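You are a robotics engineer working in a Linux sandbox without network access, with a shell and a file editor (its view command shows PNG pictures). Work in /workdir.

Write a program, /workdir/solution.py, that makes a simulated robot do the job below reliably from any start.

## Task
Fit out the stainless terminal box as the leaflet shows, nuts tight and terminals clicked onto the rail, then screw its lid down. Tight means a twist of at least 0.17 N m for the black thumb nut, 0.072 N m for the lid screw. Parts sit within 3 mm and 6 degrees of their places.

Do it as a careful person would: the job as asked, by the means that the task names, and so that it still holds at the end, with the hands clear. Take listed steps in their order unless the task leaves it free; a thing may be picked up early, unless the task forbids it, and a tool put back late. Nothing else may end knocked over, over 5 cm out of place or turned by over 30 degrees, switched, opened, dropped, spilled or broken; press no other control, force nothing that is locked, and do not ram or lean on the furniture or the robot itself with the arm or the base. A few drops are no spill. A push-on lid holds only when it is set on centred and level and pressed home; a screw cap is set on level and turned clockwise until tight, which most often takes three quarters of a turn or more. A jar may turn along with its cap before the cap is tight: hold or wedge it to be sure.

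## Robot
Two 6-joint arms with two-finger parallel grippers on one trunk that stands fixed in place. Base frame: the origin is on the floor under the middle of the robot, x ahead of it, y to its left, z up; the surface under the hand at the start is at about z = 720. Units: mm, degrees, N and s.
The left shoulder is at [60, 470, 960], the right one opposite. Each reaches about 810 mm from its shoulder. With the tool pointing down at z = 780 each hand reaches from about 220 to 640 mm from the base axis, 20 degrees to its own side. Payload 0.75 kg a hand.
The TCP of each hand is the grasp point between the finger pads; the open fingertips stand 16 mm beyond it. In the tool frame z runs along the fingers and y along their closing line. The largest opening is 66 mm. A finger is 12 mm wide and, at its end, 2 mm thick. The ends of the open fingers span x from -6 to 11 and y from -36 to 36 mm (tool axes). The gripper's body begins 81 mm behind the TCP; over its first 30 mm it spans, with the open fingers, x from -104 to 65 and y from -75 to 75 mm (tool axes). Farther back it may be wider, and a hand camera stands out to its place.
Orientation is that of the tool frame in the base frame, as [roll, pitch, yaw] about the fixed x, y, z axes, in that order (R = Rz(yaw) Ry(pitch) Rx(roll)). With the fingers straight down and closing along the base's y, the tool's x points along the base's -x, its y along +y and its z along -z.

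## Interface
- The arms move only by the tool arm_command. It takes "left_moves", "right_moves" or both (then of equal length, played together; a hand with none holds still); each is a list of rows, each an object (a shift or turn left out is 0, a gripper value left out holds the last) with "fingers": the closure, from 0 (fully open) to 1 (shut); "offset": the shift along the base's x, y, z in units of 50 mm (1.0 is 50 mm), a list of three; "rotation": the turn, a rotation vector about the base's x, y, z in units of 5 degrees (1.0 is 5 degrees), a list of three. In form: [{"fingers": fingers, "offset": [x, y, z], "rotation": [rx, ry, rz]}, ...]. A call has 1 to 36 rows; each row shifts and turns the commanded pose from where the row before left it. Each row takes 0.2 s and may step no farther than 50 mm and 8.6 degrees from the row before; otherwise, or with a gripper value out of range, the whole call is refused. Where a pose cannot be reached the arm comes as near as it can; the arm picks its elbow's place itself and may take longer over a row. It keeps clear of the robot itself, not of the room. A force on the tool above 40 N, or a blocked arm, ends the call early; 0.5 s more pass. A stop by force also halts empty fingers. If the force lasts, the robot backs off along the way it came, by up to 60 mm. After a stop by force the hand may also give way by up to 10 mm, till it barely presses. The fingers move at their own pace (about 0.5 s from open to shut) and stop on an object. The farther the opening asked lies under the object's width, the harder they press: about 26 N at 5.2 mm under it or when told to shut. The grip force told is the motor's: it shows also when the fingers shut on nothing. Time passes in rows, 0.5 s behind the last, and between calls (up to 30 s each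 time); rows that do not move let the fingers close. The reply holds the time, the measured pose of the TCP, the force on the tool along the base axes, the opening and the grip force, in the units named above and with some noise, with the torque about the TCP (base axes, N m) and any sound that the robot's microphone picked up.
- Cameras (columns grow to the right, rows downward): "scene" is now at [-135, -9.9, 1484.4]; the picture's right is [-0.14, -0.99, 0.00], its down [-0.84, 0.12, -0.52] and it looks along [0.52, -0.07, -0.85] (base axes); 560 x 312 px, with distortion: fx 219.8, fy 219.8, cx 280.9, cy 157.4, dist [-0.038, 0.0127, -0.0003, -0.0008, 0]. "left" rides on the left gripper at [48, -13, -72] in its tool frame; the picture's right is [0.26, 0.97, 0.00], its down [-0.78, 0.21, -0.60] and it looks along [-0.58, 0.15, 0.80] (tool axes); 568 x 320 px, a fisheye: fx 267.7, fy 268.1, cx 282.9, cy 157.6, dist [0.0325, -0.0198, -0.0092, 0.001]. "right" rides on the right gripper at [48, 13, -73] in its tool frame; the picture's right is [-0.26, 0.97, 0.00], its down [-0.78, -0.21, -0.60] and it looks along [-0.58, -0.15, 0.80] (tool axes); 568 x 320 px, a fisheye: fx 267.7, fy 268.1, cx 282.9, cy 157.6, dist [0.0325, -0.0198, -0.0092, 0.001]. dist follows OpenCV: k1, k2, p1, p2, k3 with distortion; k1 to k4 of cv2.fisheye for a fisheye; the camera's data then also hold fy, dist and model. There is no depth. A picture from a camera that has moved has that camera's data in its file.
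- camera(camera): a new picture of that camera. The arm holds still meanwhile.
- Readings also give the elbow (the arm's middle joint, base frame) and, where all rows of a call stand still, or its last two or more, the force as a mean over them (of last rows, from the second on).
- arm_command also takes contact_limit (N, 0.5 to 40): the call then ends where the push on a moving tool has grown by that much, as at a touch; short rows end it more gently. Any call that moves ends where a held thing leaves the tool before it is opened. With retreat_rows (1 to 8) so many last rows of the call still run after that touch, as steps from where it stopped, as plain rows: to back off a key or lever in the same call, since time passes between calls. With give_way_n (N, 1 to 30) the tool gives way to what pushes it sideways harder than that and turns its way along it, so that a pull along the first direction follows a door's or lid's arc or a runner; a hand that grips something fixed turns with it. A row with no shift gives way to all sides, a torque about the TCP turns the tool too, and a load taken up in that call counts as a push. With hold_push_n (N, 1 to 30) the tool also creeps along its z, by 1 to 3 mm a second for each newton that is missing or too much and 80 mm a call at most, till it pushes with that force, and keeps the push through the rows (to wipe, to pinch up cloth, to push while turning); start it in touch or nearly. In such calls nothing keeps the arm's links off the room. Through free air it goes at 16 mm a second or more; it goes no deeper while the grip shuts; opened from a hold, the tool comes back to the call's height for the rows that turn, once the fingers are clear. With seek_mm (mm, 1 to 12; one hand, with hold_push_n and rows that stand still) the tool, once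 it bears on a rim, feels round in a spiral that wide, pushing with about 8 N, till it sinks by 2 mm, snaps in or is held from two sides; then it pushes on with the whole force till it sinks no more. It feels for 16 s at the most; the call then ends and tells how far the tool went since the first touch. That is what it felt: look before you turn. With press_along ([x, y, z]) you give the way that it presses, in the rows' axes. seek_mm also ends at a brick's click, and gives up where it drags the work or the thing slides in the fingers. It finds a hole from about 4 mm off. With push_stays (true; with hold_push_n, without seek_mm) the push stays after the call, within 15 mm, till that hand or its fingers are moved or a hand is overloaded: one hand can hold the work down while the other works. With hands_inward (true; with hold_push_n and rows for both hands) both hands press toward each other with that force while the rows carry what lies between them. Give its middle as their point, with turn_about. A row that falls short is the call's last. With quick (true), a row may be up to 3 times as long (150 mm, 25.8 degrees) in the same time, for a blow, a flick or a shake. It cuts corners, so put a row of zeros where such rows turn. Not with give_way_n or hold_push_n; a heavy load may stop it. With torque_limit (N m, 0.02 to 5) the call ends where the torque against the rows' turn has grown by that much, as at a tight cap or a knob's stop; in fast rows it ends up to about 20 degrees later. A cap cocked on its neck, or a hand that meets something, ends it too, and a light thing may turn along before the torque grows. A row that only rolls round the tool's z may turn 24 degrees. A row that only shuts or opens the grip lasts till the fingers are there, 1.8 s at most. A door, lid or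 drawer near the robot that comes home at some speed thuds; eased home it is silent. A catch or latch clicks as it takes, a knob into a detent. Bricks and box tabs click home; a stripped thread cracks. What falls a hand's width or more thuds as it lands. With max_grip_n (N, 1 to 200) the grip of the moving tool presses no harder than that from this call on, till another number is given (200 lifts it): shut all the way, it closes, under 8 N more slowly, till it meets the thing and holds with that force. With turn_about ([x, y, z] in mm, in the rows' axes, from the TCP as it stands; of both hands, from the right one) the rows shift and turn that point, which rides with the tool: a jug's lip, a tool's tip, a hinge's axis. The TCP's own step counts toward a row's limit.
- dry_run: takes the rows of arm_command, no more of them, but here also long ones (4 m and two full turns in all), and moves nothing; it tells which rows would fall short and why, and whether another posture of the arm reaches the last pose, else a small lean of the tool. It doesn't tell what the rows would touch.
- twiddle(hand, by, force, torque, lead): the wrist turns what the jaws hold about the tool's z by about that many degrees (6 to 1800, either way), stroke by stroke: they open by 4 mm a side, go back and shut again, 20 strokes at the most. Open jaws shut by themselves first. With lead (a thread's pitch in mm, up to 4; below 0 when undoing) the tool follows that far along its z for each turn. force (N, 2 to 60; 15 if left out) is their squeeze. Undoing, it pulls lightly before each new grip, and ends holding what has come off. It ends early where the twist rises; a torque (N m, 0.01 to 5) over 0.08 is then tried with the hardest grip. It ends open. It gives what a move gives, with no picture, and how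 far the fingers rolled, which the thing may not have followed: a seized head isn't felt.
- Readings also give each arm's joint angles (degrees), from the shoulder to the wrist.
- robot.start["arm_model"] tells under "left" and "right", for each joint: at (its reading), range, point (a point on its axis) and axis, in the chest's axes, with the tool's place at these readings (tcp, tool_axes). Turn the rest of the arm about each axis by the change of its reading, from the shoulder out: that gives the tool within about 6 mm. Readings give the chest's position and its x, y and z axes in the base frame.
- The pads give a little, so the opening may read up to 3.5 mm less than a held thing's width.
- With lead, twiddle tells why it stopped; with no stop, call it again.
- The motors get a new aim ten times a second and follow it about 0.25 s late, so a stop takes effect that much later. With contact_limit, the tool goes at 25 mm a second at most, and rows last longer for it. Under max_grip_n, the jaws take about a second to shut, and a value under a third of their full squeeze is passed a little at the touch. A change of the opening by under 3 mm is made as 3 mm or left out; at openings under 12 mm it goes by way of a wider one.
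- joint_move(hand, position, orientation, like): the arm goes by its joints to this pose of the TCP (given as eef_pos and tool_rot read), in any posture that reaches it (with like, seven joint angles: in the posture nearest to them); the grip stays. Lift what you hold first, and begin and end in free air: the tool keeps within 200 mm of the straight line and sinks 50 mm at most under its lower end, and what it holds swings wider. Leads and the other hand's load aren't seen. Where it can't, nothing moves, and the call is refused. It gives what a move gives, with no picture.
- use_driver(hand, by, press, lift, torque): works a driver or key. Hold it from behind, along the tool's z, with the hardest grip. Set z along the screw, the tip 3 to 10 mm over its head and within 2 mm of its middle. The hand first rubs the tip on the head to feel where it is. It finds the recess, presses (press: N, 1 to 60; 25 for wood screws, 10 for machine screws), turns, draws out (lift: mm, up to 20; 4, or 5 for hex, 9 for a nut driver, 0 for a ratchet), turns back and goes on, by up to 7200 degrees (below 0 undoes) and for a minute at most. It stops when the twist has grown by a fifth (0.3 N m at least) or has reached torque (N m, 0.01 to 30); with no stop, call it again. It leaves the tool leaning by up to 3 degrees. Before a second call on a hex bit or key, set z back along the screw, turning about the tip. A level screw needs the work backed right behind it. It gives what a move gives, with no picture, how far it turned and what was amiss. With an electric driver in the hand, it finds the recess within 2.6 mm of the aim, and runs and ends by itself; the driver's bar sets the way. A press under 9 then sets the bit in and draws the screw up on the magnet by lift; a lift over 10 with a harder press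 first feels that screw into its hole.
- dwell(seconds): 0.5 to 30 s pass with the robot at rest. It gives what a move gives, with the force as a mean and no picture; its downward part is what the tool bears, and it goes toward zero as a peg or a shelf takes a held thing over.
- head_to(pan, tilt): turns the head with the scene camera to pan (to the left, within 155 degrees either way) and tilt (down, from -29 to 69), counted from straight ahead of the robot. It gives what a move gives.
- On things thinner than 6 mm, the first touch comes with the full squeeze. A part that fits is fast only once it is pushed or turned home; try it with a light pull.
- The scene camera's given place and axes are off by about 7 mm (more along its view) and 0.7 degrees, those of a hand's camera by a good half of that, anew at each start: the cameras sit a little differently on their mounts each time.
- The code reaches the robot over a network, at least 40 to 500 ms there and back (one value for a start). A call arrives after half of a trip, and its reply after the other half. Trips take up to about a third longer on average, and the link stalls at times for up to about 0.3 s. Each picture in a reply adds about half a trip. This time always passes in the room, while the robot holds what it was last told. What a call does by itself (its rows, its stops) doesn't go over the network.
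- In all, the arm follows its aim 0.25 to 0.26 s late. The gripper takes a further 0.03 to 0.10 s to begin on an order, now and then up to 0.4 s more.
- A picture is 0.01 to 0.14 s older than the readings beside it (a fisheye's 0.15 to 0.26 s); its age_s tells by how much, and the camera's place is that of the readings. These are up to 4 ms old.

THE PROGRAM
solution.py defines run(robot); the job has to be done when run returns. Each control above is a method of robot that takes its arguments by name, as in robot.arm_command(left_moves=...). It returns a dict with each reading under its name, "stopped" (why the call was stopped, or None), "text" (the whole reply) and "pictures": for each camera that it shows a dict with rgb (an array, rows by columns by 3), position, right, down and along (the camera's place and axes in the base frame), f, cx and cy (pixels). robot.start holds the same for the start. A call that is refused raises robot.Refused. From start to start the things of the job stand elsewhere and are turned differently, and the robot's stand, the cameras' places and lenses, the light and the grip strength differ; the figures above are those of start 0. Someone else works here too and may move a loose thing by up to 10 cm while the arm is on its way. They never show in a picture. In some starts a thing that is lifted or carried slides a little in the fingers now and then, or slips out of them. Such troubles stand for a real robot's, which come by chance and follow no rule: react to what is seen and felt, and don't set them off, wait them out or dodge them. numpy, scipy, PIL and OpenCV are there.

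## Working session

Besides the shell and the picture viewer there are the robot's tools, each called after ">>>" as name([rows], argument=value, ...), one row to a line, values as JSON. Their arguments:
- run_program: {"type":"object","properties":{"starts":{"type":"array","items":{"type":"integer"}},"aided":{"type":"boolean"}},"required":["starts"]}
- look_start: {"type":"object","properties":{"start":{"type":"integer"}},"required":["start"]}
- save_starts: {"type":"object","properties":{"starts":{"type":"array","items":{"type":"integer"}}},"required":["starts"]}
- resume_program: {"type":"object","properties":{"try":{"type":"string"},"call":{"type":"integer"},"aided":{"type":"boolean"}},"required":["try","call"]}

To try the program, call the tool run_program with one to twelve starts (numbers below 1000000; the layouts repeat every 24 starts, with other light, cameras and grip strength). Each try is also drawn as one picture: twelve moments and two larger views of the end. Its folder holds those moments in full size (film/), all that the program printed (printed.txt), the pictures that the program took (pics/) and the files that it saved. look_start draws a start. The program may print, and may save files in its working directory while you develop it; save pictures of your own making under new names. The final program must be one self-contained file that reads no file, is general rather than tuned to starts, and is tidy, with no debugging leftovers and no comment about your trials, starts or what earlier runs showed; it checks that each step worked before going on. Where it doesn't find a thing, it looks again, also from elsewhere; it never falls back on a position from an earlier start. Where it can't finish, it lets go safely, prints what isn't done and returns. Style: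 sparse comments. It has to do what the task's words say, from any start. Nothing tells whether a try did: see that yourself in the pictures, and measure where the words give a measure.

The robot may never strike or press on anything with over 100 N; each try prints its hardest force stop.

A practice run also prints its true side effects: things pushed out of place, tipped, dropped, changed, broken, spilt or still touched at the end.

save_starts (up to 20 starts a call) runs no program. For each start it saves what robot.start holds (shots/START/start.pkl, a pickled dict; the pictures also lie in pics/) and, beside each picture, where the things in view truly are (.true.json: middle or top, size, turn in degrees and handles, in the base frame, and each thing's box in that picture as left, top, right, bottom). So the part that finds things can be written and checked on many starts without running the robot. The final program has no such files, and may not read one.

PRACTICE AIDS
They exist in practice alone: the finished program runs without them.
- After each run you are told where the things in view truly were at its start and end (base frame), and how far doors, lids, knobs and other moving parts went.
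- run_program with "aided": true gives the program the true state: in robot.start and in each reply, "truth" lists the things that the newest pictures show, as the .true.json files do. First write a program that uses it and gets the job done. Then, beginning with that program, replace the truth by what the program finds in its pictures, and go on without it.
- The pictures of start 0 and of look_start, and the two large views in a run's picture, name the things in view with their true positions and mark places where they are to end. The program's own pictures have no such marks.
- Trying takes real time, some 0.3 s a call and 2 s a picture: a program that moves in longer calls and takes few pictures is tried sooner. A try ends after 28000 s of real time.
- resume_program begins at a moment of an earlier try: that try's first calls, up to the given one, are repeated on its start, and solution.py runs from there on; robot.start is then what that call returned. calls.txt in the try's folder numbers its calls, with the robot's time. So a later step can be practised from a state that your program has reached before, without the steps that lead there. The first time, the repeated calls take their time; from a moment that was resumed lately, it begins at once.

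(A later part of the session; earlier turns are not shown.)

View /workdir/v/a.png

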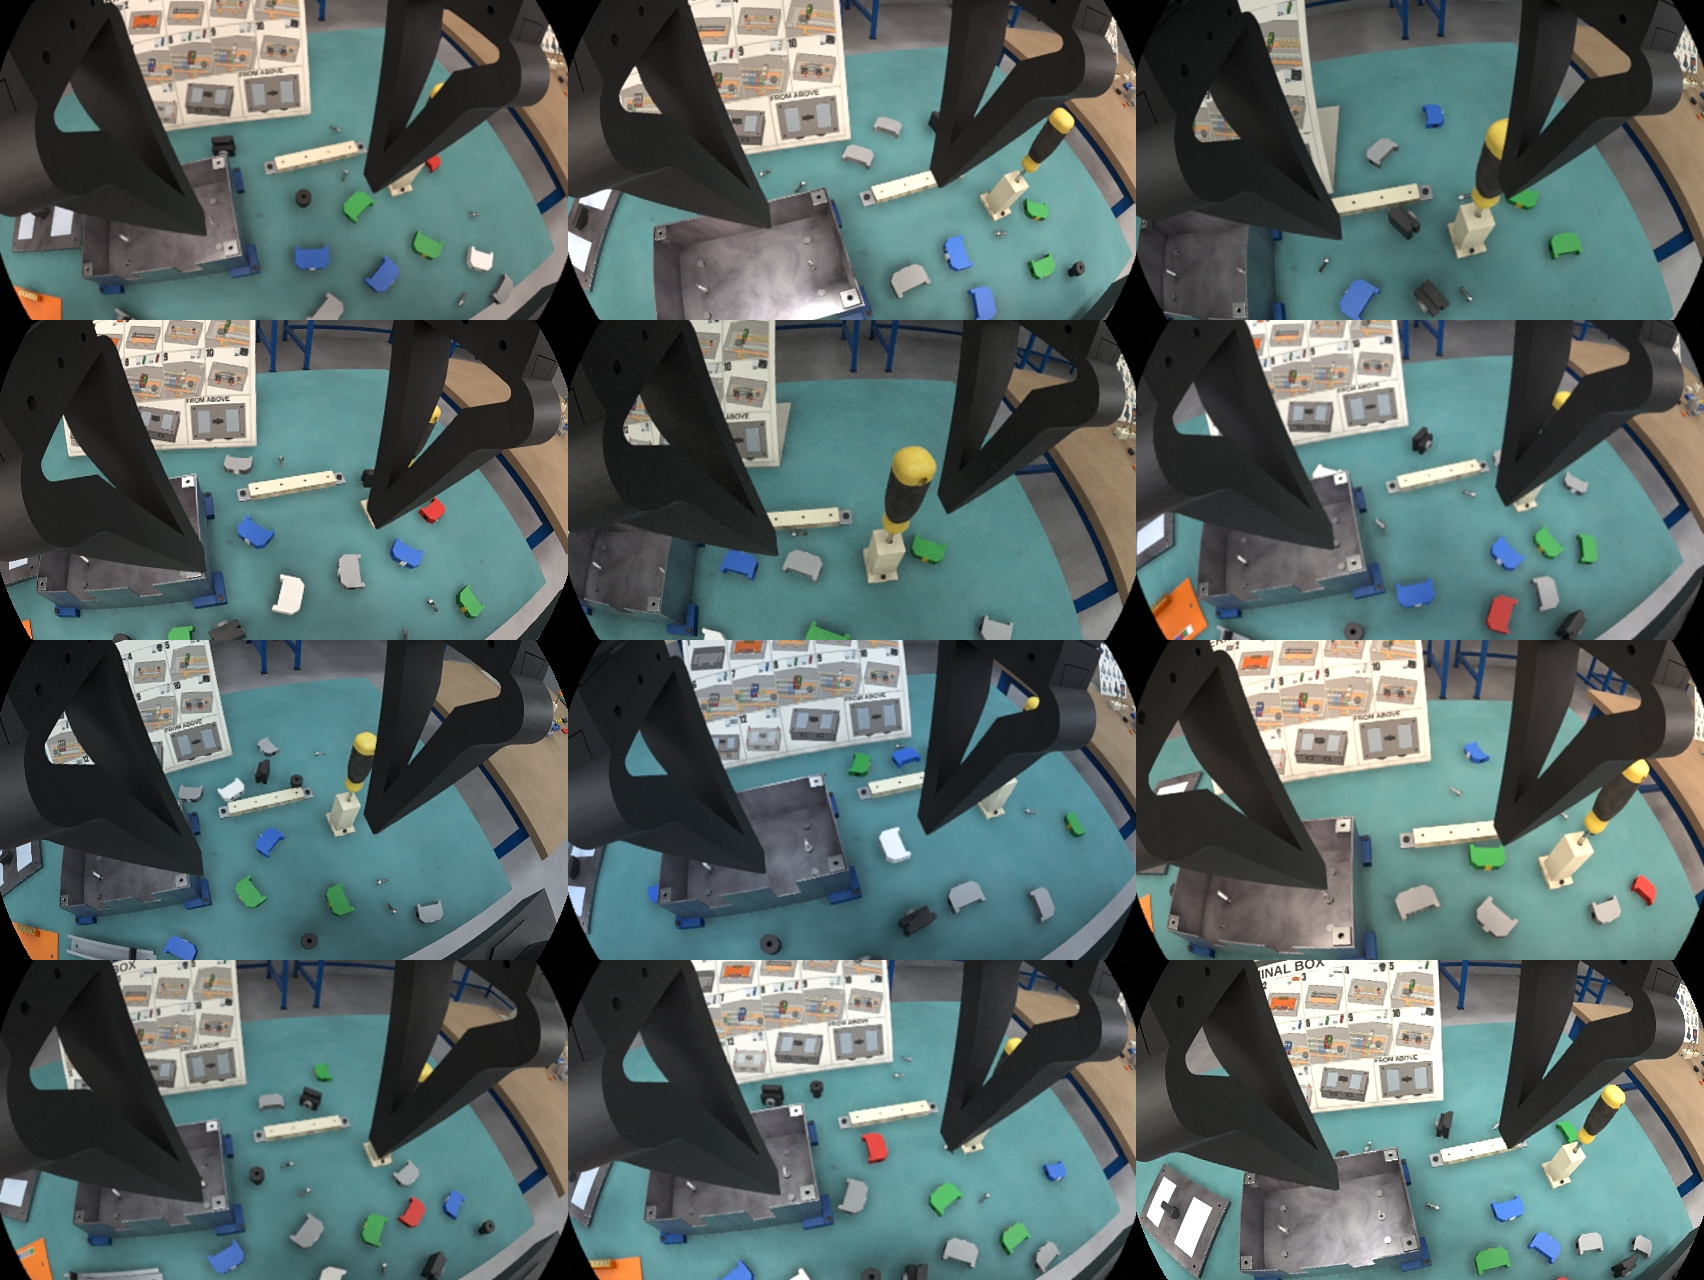

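```bash
cd /workdir; ls; cat src/a_geom.py
```

```text
__pycache__
ba.py
ba0.pkl
ba1.pkl
ba2.pkl
c1.py
cal1.py
cal2.py
f0.py
f1.py
f2.py
f3.py
fing.pkl
g1.py
g2.py
g3.py
id1.py
id2.py
id3.py
id4.py
kin0.py
mont.py
pics
runs
shapes0.py
shots
solution.py
src
start0
t1.py
t2.py
t3.py
t4.py
t5.py
t6.py
t7.py
t8.py
t9.py
v
xlib.py
import numpy as np
import cv2
from scipy import ndimage
from scipy.spatial import ConvexHull
from scipy.spatial.transform import Rotation

TABLE = 720.0
EX, EY, EZ = np.eye(3)


# ---------------------------------------------------------------- poses

def unit(v):
    v = np.asarray(v, float)
    return v / np.maximum(np.linalg.norm(v, axis=-1, keepdims=True), 1e-12)


def turn(v):
    """Rotation matrix of a rotation vector in degrees."""
    return cv2.Rodrigues(np.radians(np.asarray(v, float)))[0]


def turn_of(R):
    return Rotation.from_matrix(R).as_rotvec(degrees=True)


def pose(p=(0, 0, 0), R=None):
    T = np.eye(4)
    T[:3, 3] = p
    if R is not None:
        T[:3, :3] = R
    return T


def shift(x=0.0, y=0.0, z=0.0):
    return pose((x, y, z))


def spin(x=0.0, y=0.0, z=0.0):
    return pose(R=turn((x, y, z)))


def inv(T):
    return pose(-T[:3, :3].T @ T[:3, 3], T[:3, :3].T)


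def apply(T, P):
    return np.asarray(P, float) @ T[:3, :3].T + T[:3, 3]


def nudge(T, d):
    """Shift by d[:3] and turn by d[3:] about the pose's own origin, in base axes."""
    return pose(T[:3, 3] + d[:3], turn(d[3:]) @ T[:3, :3])


def gap(A, B):
    """The nudge that takes B to A."""
    return np.r_[A[:3, 3] - B[:3, 3], turn_of(A[:3, :3] @ B[:3, :3].T)]


def heading(v):
    return np.degrees(np.arctan2(v[1], v[0]))


def wrap(a, period=360.0):
    return (a + period / 2) % period - period / 2


# ---------------------------------------------------------------- solids

class Solid:
    """A convex body with its sharp edges; round ones also know their axis."""

    def __init__(self, points, edges=(), tag="", barrel=None):
        self.points = np.asarray(points, float)
        self.edges = np.asarray(edges, int).reshape(-1, 2)
        self.tag, self.barrel = tag, barrel
        planes = ConvexHull(self.points).equations
        self.planes = planes[np.unique(planes.round(4) + 0.0, axis=0, return_index=True)[1]]


def arrange(points, axes):
    return np.asarray(points, float)[..., [axes.index(a) for a in "xyz"]]


def prism(outline, lo, hi, axes="xyz", tag=""):
    n = len(outline)
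    points = [(u, v, w) for w in (lo, hi) for u, v in outline]
    edges = [e for i in range(n) for e in ((i, (i + 1) % n), (n + i, n + (i + 1) % n), (i, n + i))]
    return Solid(arrange(points, axes), edges, tag)


def block(x0, x1, y0, y1, z0, z1, tag=""):
    return prism([(x0, y0), (x1, y0), (x1, y1), (x0, y1)], z0, z1, tag=tag)


def circle(u, v, r, n=16):
    a = (np.arange(n) + 0.5) * 2 * np.pi / n
    r = r * (1 + 3.3 / n ** 2)
    return np.c_[u + r * np.cos(a), v + r * np.sin(a)]


def cylinder(u, v, r, lo, hi, axes="xyz", tag="", n=16):
    s = prism(circle(u, v, r, n), lo, hi, axes, tag)
    s.edges = s.edges[np.abs(s.edges[:, 0] - s.edges[:, 1]) != n]
    s.barrel = (arrange((u, v, lo), axes), arrange((u, v, hi), axes), r)
    return s


def decal(outline, w, axes="xyz", tag=""):
    return arrange([(u, v, w) for u, v in outline], axes), tag


def rect(u0, u1, v0, v1):
    return [(u0, v0), (u1, v0), (u1, v1), (u0, v1)]


class Model:
    """A rigid part: convex solids, flat marks on them, and points along all its edges."""

    def __init__(self, solids, marks=(), step=2.0):
        self.solids = solids
        self.planes = np.concatenate([s.planes for s in solids])
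        self.first = np.cumsum([0] + [len(s.planes) for s in solids[:-1]])
        self.corners = np.concatenate([s.points for s in solids])
        self.middle = (self.corners.min(0) + self.corners.max(0)) / 2
        self.radius = np.linalg.norm(self.corners - self.middle, axis=1).max()
        lines = [(s.points[a], s.points[b], s.tag, True) for s in solids for a, b in s.edges]
        lines += [(p[i - 1], p[i], tag, False) for p, tag in marks for i in range(len(p))]
        self.ends = np.array([l[:2] for l in lines]).reshape(-1, 2, 3)
        count = np.maximum(1, np.linalg.norm(self.ends[:, 1] - self.ends[:, 0], axis=1) // step).astype(int)
        line = np.repeat(np.arange(len(lines)), count)
        frac = np.concatenate([(np.arange(c) + 0.5) / c for c in count] + [[]])
        along = self.ends[line, 1] - self.ends[line, 0]
        P, T = self.ends[line, 0] + along * frac[:, None], unit(along)
        keep = ~np.array([l[3] for l in lines], bool)[line] | self.creased(P, T)
        self.P, self.T, self.line, self.frac = P[keep], T[keep], line[keep], frac[keep]
        self.tags = np.array([l[2] for l in lines], str)[self.line]

    def depth(self, P):
        """Signed distance to the surface, negative inside (a lower bound outside)."""
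        d = P @ self.planes[:, :3].T + self.planes[:, 3]
        return np.maximum.reduceat(d, self.first, axis=1).min(1)

    def creased(self, P, T):
        u = unit(np.cross(T, (0.31, 0.57, 0.76)))
        v = np.cross(T, u)
        inside = sum((self.depth(P + 0.05 * (np.cos(a) * u + np.sin(a) * v)) < 0).astype(int)
                     for a in np.arange(24) * np.pi / 12)
        return (inside != 12) & (inside != 24)

    def entry(self, eye, rays):
        """How far along each ray the part begins (inf: missed)."""
        out = np.full(len(rays), np.inf)
        to = self.middle - eye
        near = np.linalg.norm(np.cross(unit(rays), to), axis=1) < self.radius
        if near.any():
            slope = rays[near] @ self.planes[:, :3].T
            slope[np.abs(slope) < 1e-9] = 1e-9
            t = -(self.planes[:, :3] @ eye + self.planes[:, 3]) / slope
            t_in = np.maximum.reduceat(np.where(slope < 0, t, 0), self.first, axis=1)
            t_out = np.minimum.reduceat(np.where(slope > 0, t, np.inf), self.first, axis=1)
            out[near] = np.where(t_in < t_out - 1e-4, t_in, np.inf).min(1)
        return out

    def limbs(self, eye):
        """Points on the outlines of the round solids, as seen from eye."""
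        P, T, tags = [np.zeros((0, 3))], [np.zeros((0, 3))], []
        for s in self.solids:
            if s.barrel:
                a, b, r = s.barrel
                axis = unit(b - a)
                e = eye - a - axis * ((eye - a) @ axis)
                c = r / max(np.linalg.norm(e), 1e-6)
                if c < 0.5:
                    n = int(min(12, max(1, np.linalg.norm(b - a) // 1.5)))
                    for side in (-1, 1):
                        out = c * unit(e) + side * np.sqrt(1 - c * c) * np.cross(axis, unit(e))
                        P.append(a + r * out + np.outer((np.arange(n) + 0.5) / n, b - a))
                        T.append(np.tile(axis, (n, 1)))
                        tags += [s.tag] * n
        return np.concatenate(P), np.concatenate(T), np.array(tags, str)
```

```bash
cd /workdir; cat xlib.py; cat ba.py; cat mont.py
```

```text
import numpy as np, pickle, cv2, os, time
from scipy.spatial.transform import Rotation as Rot
np.set_printoptions(precision=2,suppress=True,linewidth=150)
def rv(v): return Rot.from_rotvec(np.radians(v)).as_matrix()
DOWN=np.diag([-1.,1,-1])
def ori(yaw=0,pitch=0,roll=0):
    # pitch>0: fingers point ahead (+x)
    return rv([0,0,yaw])@rv([0,-pitch,0])@rv([roll,0,0])@DOWN
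class X:
    def __init__(s,robot):
        s.r=robot; s.last=robot.start; s.log=[('start',{},robot.start)]
        s.cmd={h:s.pose(h) for h in('left','right')}
    def pose(s,h):
        return np.array(s.last[h+'_eef_pos'],float),Rot.from_euler('xyz',s.last[h+'_tool_rot'],degrees=True).as_matrix()
    def call(s,name,**k):
        t=time.time()
        o=getattr(s.r,name)(**k); s.log.append((name,k,o))
        if 'left_eef_pos' in o: s.last=o
        return o
    def rows(s,dp,dr,step=40,rstep=8,n=None,f=None):
        n=n or max(1,int(np.ceil(max(np.linalg.norm(dp)/step,np.linalg.norm(dr)/rstep))))
        r={'offset':list(map(float,np.array(dp)/n/50)),'rotation':list(map(float,np.array(dr)/n/5))}
        if f is not None: r['fingers']=f
        return [dict(r) for _ in range(n)]
    def go(s,h,p,R=None,f=None,frm='meas',**k):
        p0,R0=s.pose(h) if frm=='meas' else s.cmd[h]
        if R is None: R=R0
        dr=Rot.from_matrix(R@R0.T).as_rotvec(degrees=True)
        o=s.call('arm_command',**{h+'_moves':s.rows(np.array(p)-p0,dr,f=f)},**k)
        s.cmd[h]=(np.array(p,float),R)
        p1,R1=s.pose(h)
        print(h,'go',np.array(p,float),'err',p1-p,Rot.from_matrix(R1@R.T).as_rotvec(degrees=True),'F',o[h+'_ft_force'],o['stopped'],list(o.get('pictures',{})),'t',o['time'])
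        return o
    def pic(s,c):
        return s.call('camera',camera=c)
    def save(s,name='log.pkl'):
        pickle.dump(s.log,open(name,'wb'))
def Rz(a): c,s=np.cos(a),np.sin(a); return np.array([[c,-s,0],[s,c,0],[0,0,1.]])
def Ry(a): c,s=np.cos(a),np.sin(a); return np.array([[c,0,s],[0,1.,0],[-s,0,c]])
def Rx(a): c,s=np.cos(a),np.sin(a); return np.array([[1.,0,0],[0,c,-s],[0,s,c]])
SH={'left':np.array([60,470,960.]),'right':np.array([60,-470,960.])}
SG={'left':np.array([-1,1,1,-1,1,-1.]),'right':np.ones(6)}
LO=np.radians([-175,-104,2,-175,-105,-175]);HI=np.radians([175,70,178,175,126,175])
def getq(o,h): return np.radians(np.array(o[h+'_joint angles'])[[0,1,3,4,5,6]])*SG[h]
def fk(h,q):
    R=Rz(q[0])@Ry(q[1]); p=SH[h]+R@[59.55,0,300]
    R=R@Ry(q[2]); p=p+R@[0,0,300]
    R=R@Rz(q[3])@Ry(q[4])@Rz(q[5])
    return p+R@[0,0,199.8],R
def ik(h,p,R,flip=False):
    w=np.array(p)-R[:,2]*199.8-SH[h]
    q0=np.arctan2(w[1],w[0]); r=np.hypot(w[0],w[1]); d=np.hypot(r,w[2]); a=np.hypot(59.55,300); b=300; o=np.arctan2(59.55,300)
    c=(d*d-a*a-b*b)/(2*a*b)
    if abs(c)>1: return None
    e=np.arccos(c); q1=np.arctan2(r,w[2])-np.arctan2(b*np.sin(e),a+b*np.cos(e))-o; q2=e+o
    M=(Rz(q0)@Ry(q1+q2)).T@R
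    sg=-1 if flip else 1
    q4=sg*np.arccos(np.clip(M[2,2],-1,1)); q3=np.arctan2(sg*M[1,2],sg*M[0,2]); q5=np.arctan2(sg*M[2,1],-sg*M[2,0])
    return np.array([q0,q1,q2,q3,q4,q5])
def ok(h,p,R,m=3):
    q=ik(h,p,R); m=np.radians(m)
    return q is not None and (q>LO+m).all() and (q<HI-m).all() and q[2]>np.radians(25)
CAMP={'left':np.array([48,-12.6,-72.7]),'right':np.array([48.3,12.6,-73.3])}
def look_pose(h,T,R,dist,ang=25):
    # TCP pose that puts T at distance dist, ang degrees from the tool axis as seen by the camera
    d=np.array([-np.sin(np.radians(ang)),-CAMP[h][1]/120,np.cos(np.radians(ang))]); d/=np.linalg.norm(d)
    return np.array(T)-R@(CAMP[h]+d*dist)
# offline bundle adjustment of camera poses, object poses and shape parameters
import sys; sys.path.insert(0,'src')
from a_geom import *
import pickle, scipy.sparse as sp
from scipy.sparse.linalg import spsolve
np.set_printoptions(precision=2,suppress=True,linewidth=170)
K=(267.7,268.1,282.9,157.6); KD=np.array([0.0325,-0.0198,-0.0092,0.001])
def proj(P,K=K,k=KD):
    r=np.hypot(P[:,0],P[:,1])+1e-9; t=np.minimum(np.arctan2(r,P[:,2]),1.3); t2=t*t
    d=t*(1+t2*(k[0]+t2*(k[1]+t2*(k[2]+t2*k[3]))))/r
    return np.c_[K[0]*d*P[:,0]+K[2],K[1]*d*P[:,1]+K[3]]
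def unproj(U,K=K,k=KD):
    U=np.asarray(U,float).reshape(-1,2); x=(U[:,0]-K[2])/K[0]; y=(U[:,1]-K[3])/K[1]; d=np.hypot(x,y)+1e-9; t=d.copy()
    for _ in range(8): t2=t*t; t=d/(1+t2*(k[0]+t2*(k[1]+t2*(k[2]+t2*k[3]))))
    return np.c_[np.sin(t)*x/d,np.sin(t)*y/d,np.cos(t)]
def campose(p):
    U,_,V=np.linalg.svd(np.array([p['right'],p['down'],p['along']]).T); return pose(p['position'],U@V)
def samples(C,model,T,others,mask,space=2.0):
    eye=apply(inv(T),C[:3,3]); lp,lt,ltag=model.limbs(eye)
    P=np.r_[model.P,lp]; D=np.r_[model.T,lt]; idx=np.r_[np.arange(len(model.P)),-np.ones(len(lp),int)]; tags=np.r_[model.tags,ltag]
    M=inv(C)@T; Q=apply(M,P); U=proj(Q); U2=proj(apply(M,P+.1*D)); t=U2-U; ln=np.linalg.norm(t,axis=1)
    k=(U[:,0]>3)&(U[:,0]<564)&(U[:,1]>3)&(U[:,1]<316)&(Q[:,2]>0.4*np.linalg.norm(Q,axis=1))&(ln*np.linalg.norm(Q,axis=1)>.1*268*.25)
    k[k]=~mask[U[k,1].round().astype(int),U[k,0].round().astype(int)]
    d=np.linalg.norm(Q,axis=1)
    k[k]=model.entry(eye,P[k]-eye)>1-np.where(idx[k]<0,3,.25)/d[k]
    W=apply(T,P)
    for m,To in others:
        if k.any():
            I=inv(To); e=apply(I,C[:3,3]); k[k]=m.entry(e,apply(I,W[k])-e)>1-.3/d[k]
    n=unit(np.c_[-t[:,1],t[:,0]])
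    P,U,n,idx,tags=P[k],U[k],n[k],idx[k],tags[k]
    Mi=inv(M)
    h=[np.isfinite(model.entry(eye,unproj(U+s*.4*n)@Mi[:3,:3].T)) for s in (1,-1)]
    sil=h[0]!=h[1]; n[h[0]&sil]*=-1
    return P,U,n,idx,tags,sil
def search(img,U,n,W,sig=None,cap=25):
    s=np.arange(-W-1,W+1.01,.5); t=np.c_[n[:,1],-n[:,0]]
    pr=0
    for o in (-.8,0,.8):
        X=(U[:,None]+s[None,:,None]*n[:,None]+o*t[:,None]).astype(np.float32)
        pr=pr+cv2.remap(img,X[...,0],X[...,1],cv2.INTER_CUBIC,borderMode=cv2.BORDER_REPLICATE)/3
    g=np.linalg.norm(pr[:,2:]-pr[:,:-2],axis=2); s=s[1:-1]
    pk=(g[:,1:-1]>=g[:,2:])&(g[:,1:-1]>g[:,:-2])
    sc=np.minimum(g[:,1:-1],cap+.1*g[:,1:-1])*pk*np.exp(-.5*(s[1:-1]/(sig or W*.7))**2)
    j=sc.argmax(1)+1; r=np.arange(len(U)); a,b,c=g[r,j-1],g[r,j],g[r,j+1]
    off=s[j]+.25*(a-c)/np.minimum(a-2*b+c,-1e-6)
    return off,np.where(sc.max(1)>0,b,0)
def fmask(rgbs):
    m=np.percentile(np.array([r.max(2) for r in rgbs]),85,axis=0)<85
    return cv2.dilate(m.astype(np.uint8),np.ones((9,9),np.uint8))>0
def draw(rgb,C,scene,mask,z=3,col=None):
    im=cv2.resize(rgb[...,::-1],None,fx=z,fy=z,interpolation=cv2.INTER_CUBIC)
    for i,(m,T) in enumerate(scene):
        P,U,n,idx,tags,sil=samples(C,m,T,scene[:i]+scene[i+1:],mask)
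        for u,s in zip(U,sil): cv2.circle(im,tuple(np.round(((u+.5)*z-.5)*16).astype(int)),12,(0,0,255) if s else (0,255,255),-1,cv2.LINE_AA,4)
    return np.ascontiguousarray(im[::-1,::-1])
def prep(rgb,s=.6): return cv2.GaussianBlur(rgb.astype(np.float32),(0,0),s)
def jac_world(C,W,n,pivot):
    # d(n.u)/d(nudge of the points about pivot)
    I=inv(C); U=proj(apply(I,W)); g=np.stack([((proj(apply(I,W+e*.01))-U)*n).sum(1)/.01 for e in np.eye(3)],1)
    return np.c_[g,np.cross(W-pivot,g)*np.pi/180]
def gather(img,C,scene,mask,Wd,only=None,silonly=False,gmin=4):
    out=[]
    for i,(m,T) in enumerate(scene):
        if only is not None and i not in only: continue
        c=apply(inv(C)@T,m.middle)
        if c[2]<-m.radius or np.linalg.norm(c)>700: continue
        P,U,n,idx,tags,sil=samples(C,m,T,scene[:i]+scene[i+1:],mask)
        if len(P)==0: continue
        _,k=np.unique(np.c_[U//2,np.round(np.arctan2(n[:,1],n[:,0])%np.pi*2)],axis=0,return_index=True)
        if silonly: k=k[sil[k]]
        if len(k)==0: continue
        off,g=search(img,U[k],n[k],Wd)
        out.append(dict(i=i,P=P[k],U=U[k]+off[:,None]*n[k],n=n[k],idx=idx[k],g=g,off=off,sil=sil[k],tags=tags[k]))
    return out
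def icp_cam(img,C,scene,mask,Ws,only=None,sig=(15,15,15,4,4,4)):
    C0=C
    for Wd in Ws:
        G=gather(img,C,scene,mask,Wd,only,silonly=Wd>3)
        if not G: return C,0,0
        W=np.concatenate([apply(scene[g['i']][1],g['P']) for g in G]); U,n,gr=[np.concatenate([g[k] for g in G]) for k in('U','n','g')]
        for _ in range(3):
            r=((proj(apply(inv(C),W))-U)*n).sum(1); J=-jac_world(C,W,n,C[:3,3]); w=np.minimum(gr/20,1)/(1+(r/(Wd*.3))**2)/(Wd*.5)**2
            Pm=np.diag(1/np.array(sig)**2.)
            C=nudge(C,-np.linalg.solve(J.T@(J*w[:,None])+Pm,J.T@(w*r)+Pm@gap(C,C0)))
    return C,((abs(r)<.8)&(gr>6)).mean(),len(r)
def bundle(views,objs,S,B,free,Wd,iters=3,sprior=5.,verbose=True):
    """views: dict(img,C,mask,C0,sig[,objs idx]); objs: dict(k,T,T0,sig). Updates in place."""
    M={k:f(S) for k,f in B.items() if any(o['k']==k for o in objs)}
    dP={}
    for j,name in enumerate(free):
        for k in M:
            if name[0]==k or (name[0],k)==('j','b'):
                m=M[k]; S2=dict(S); S2[name]+=.01; m2=B[k](S2)
                e=m2.ends[m.line]; dP.setdefault(k,[]).append((j,(e[:,0]+(e[:,1]-e[:,0])*m.frac[:,None]-m.P)/.01))
    obs=[]
    for vi,v in enumerate(views):
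        ids=v.get('objs',range(len(objs))); scene=[(M[objs[i]['k']],objs[i]['T']) for i in ids]
        for g in gather(v['img'],v['C'],scene,v['mask'],Wd,silonly=False):
            g['v']=vi; g['i']=list(ids)[g['i']]; obs.append(g)
    nv,no=len(views),len(objs); N=6*nv+6*no+len(free); ds=np.zeros(len(free))
    for it in range(iters):
        H=np.zeros((N,N)); b=np.zeros(N)
        for g in obs:
            v,o=views[g['v']],objs[g['i']]; D=dP.get(o['k'],[]); ok=(g['idx']>=0)[:,None]
            P=g['P']+sum((d[g['idx']]*ok*ds[j] for j,d in D),0); W=apply(o['T'],P); C=v['C']
            r=((proj(apply(inv(C),W))-g['U'])*g['n']).sum(1); Jo=jac_world(C,W,g['n'],o['T'][:3,3]); Jc=-jac_world(C,W,g['n'],C[:3,3])
            gl=Jo[:,:3]@o['T'][:3,:3]
            J=np.column_stack([Jc,Jo]+[(gl*d[g['idx']]*ok).sum(1) for j,d in D]); ix=np.r_[6*g['v']+np.arange(6),6*nv+6*g['i']+np.arange(6),np.array([6*nv+6*no+j for j,d in D],int)]
            w=np.clip((g['g']-2)/20,0,1)/(1+(r/(Wd*.22))**2)/(Wd*.4)**2; g['r']=r
            H[np.ix_(ix,ix)]+=J.T@(J*w[:,None]); b[ix]+=J.T@(w*r)
        for i,(a,k) in enumerate([(v,'C') for v in views]+[(o,'T') for o in objs]):
            ix=6*i+np.arange(6); w=1/np.array(a['sig'],float)**2; H[ix,ix]+=w; b[ix]+=w*gap(a[k],a[k+'0'])
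        ix=6*nv+6*no+np.arange(len(free)); H[ix,ix]+=1/sprior**2; b[ix]+=ds/sprior**2
        x=-np.linalg.solve(H,b)
        for i,(a,k) in enumerate([(v,'C') for v in views]+[(o,'T') for o in objs]): a[k]=nudge(a[k],x[6*i:6*i+6])
        ds+=x[ix]
    for j,name in enumerate(free): S[name]+=ds[j]
    r=np.concatenate([g['r'][g['g']>8] for g in obs])
    if verbose: print('W',Wd,'n',len(r),'med',np.median(abs(r)).round(3),flush=True)
    return obs
import sys,pickle,cv2,numpy as np
def pics(log): return [(i,c,p) for i,(n,k,o) in enumerate(log) for c,p in o.get('pictures',{}).items()]
def mont(ims,cols,fn='v/a.png'):
    ims=list(ims)
    while len(ims)%cols: ims.append(np.zeros_like(ims[0]))
    cv2.imwrite(fn,np.vstack([np.hstack(ims[i:i+cols]) for i in range(0,len(ims),cols)]))
def bgr(p,flip=True):
    a=p['rgb'][...,::-1]
    return np.ascontiguousarray(a[::-1,::-1] if flip else a)
def lab(im,t):
    cv2.putText(im,str(t),(3,16),0,.55,(0,255,255),1,cv2.LINE_AA); return im
```

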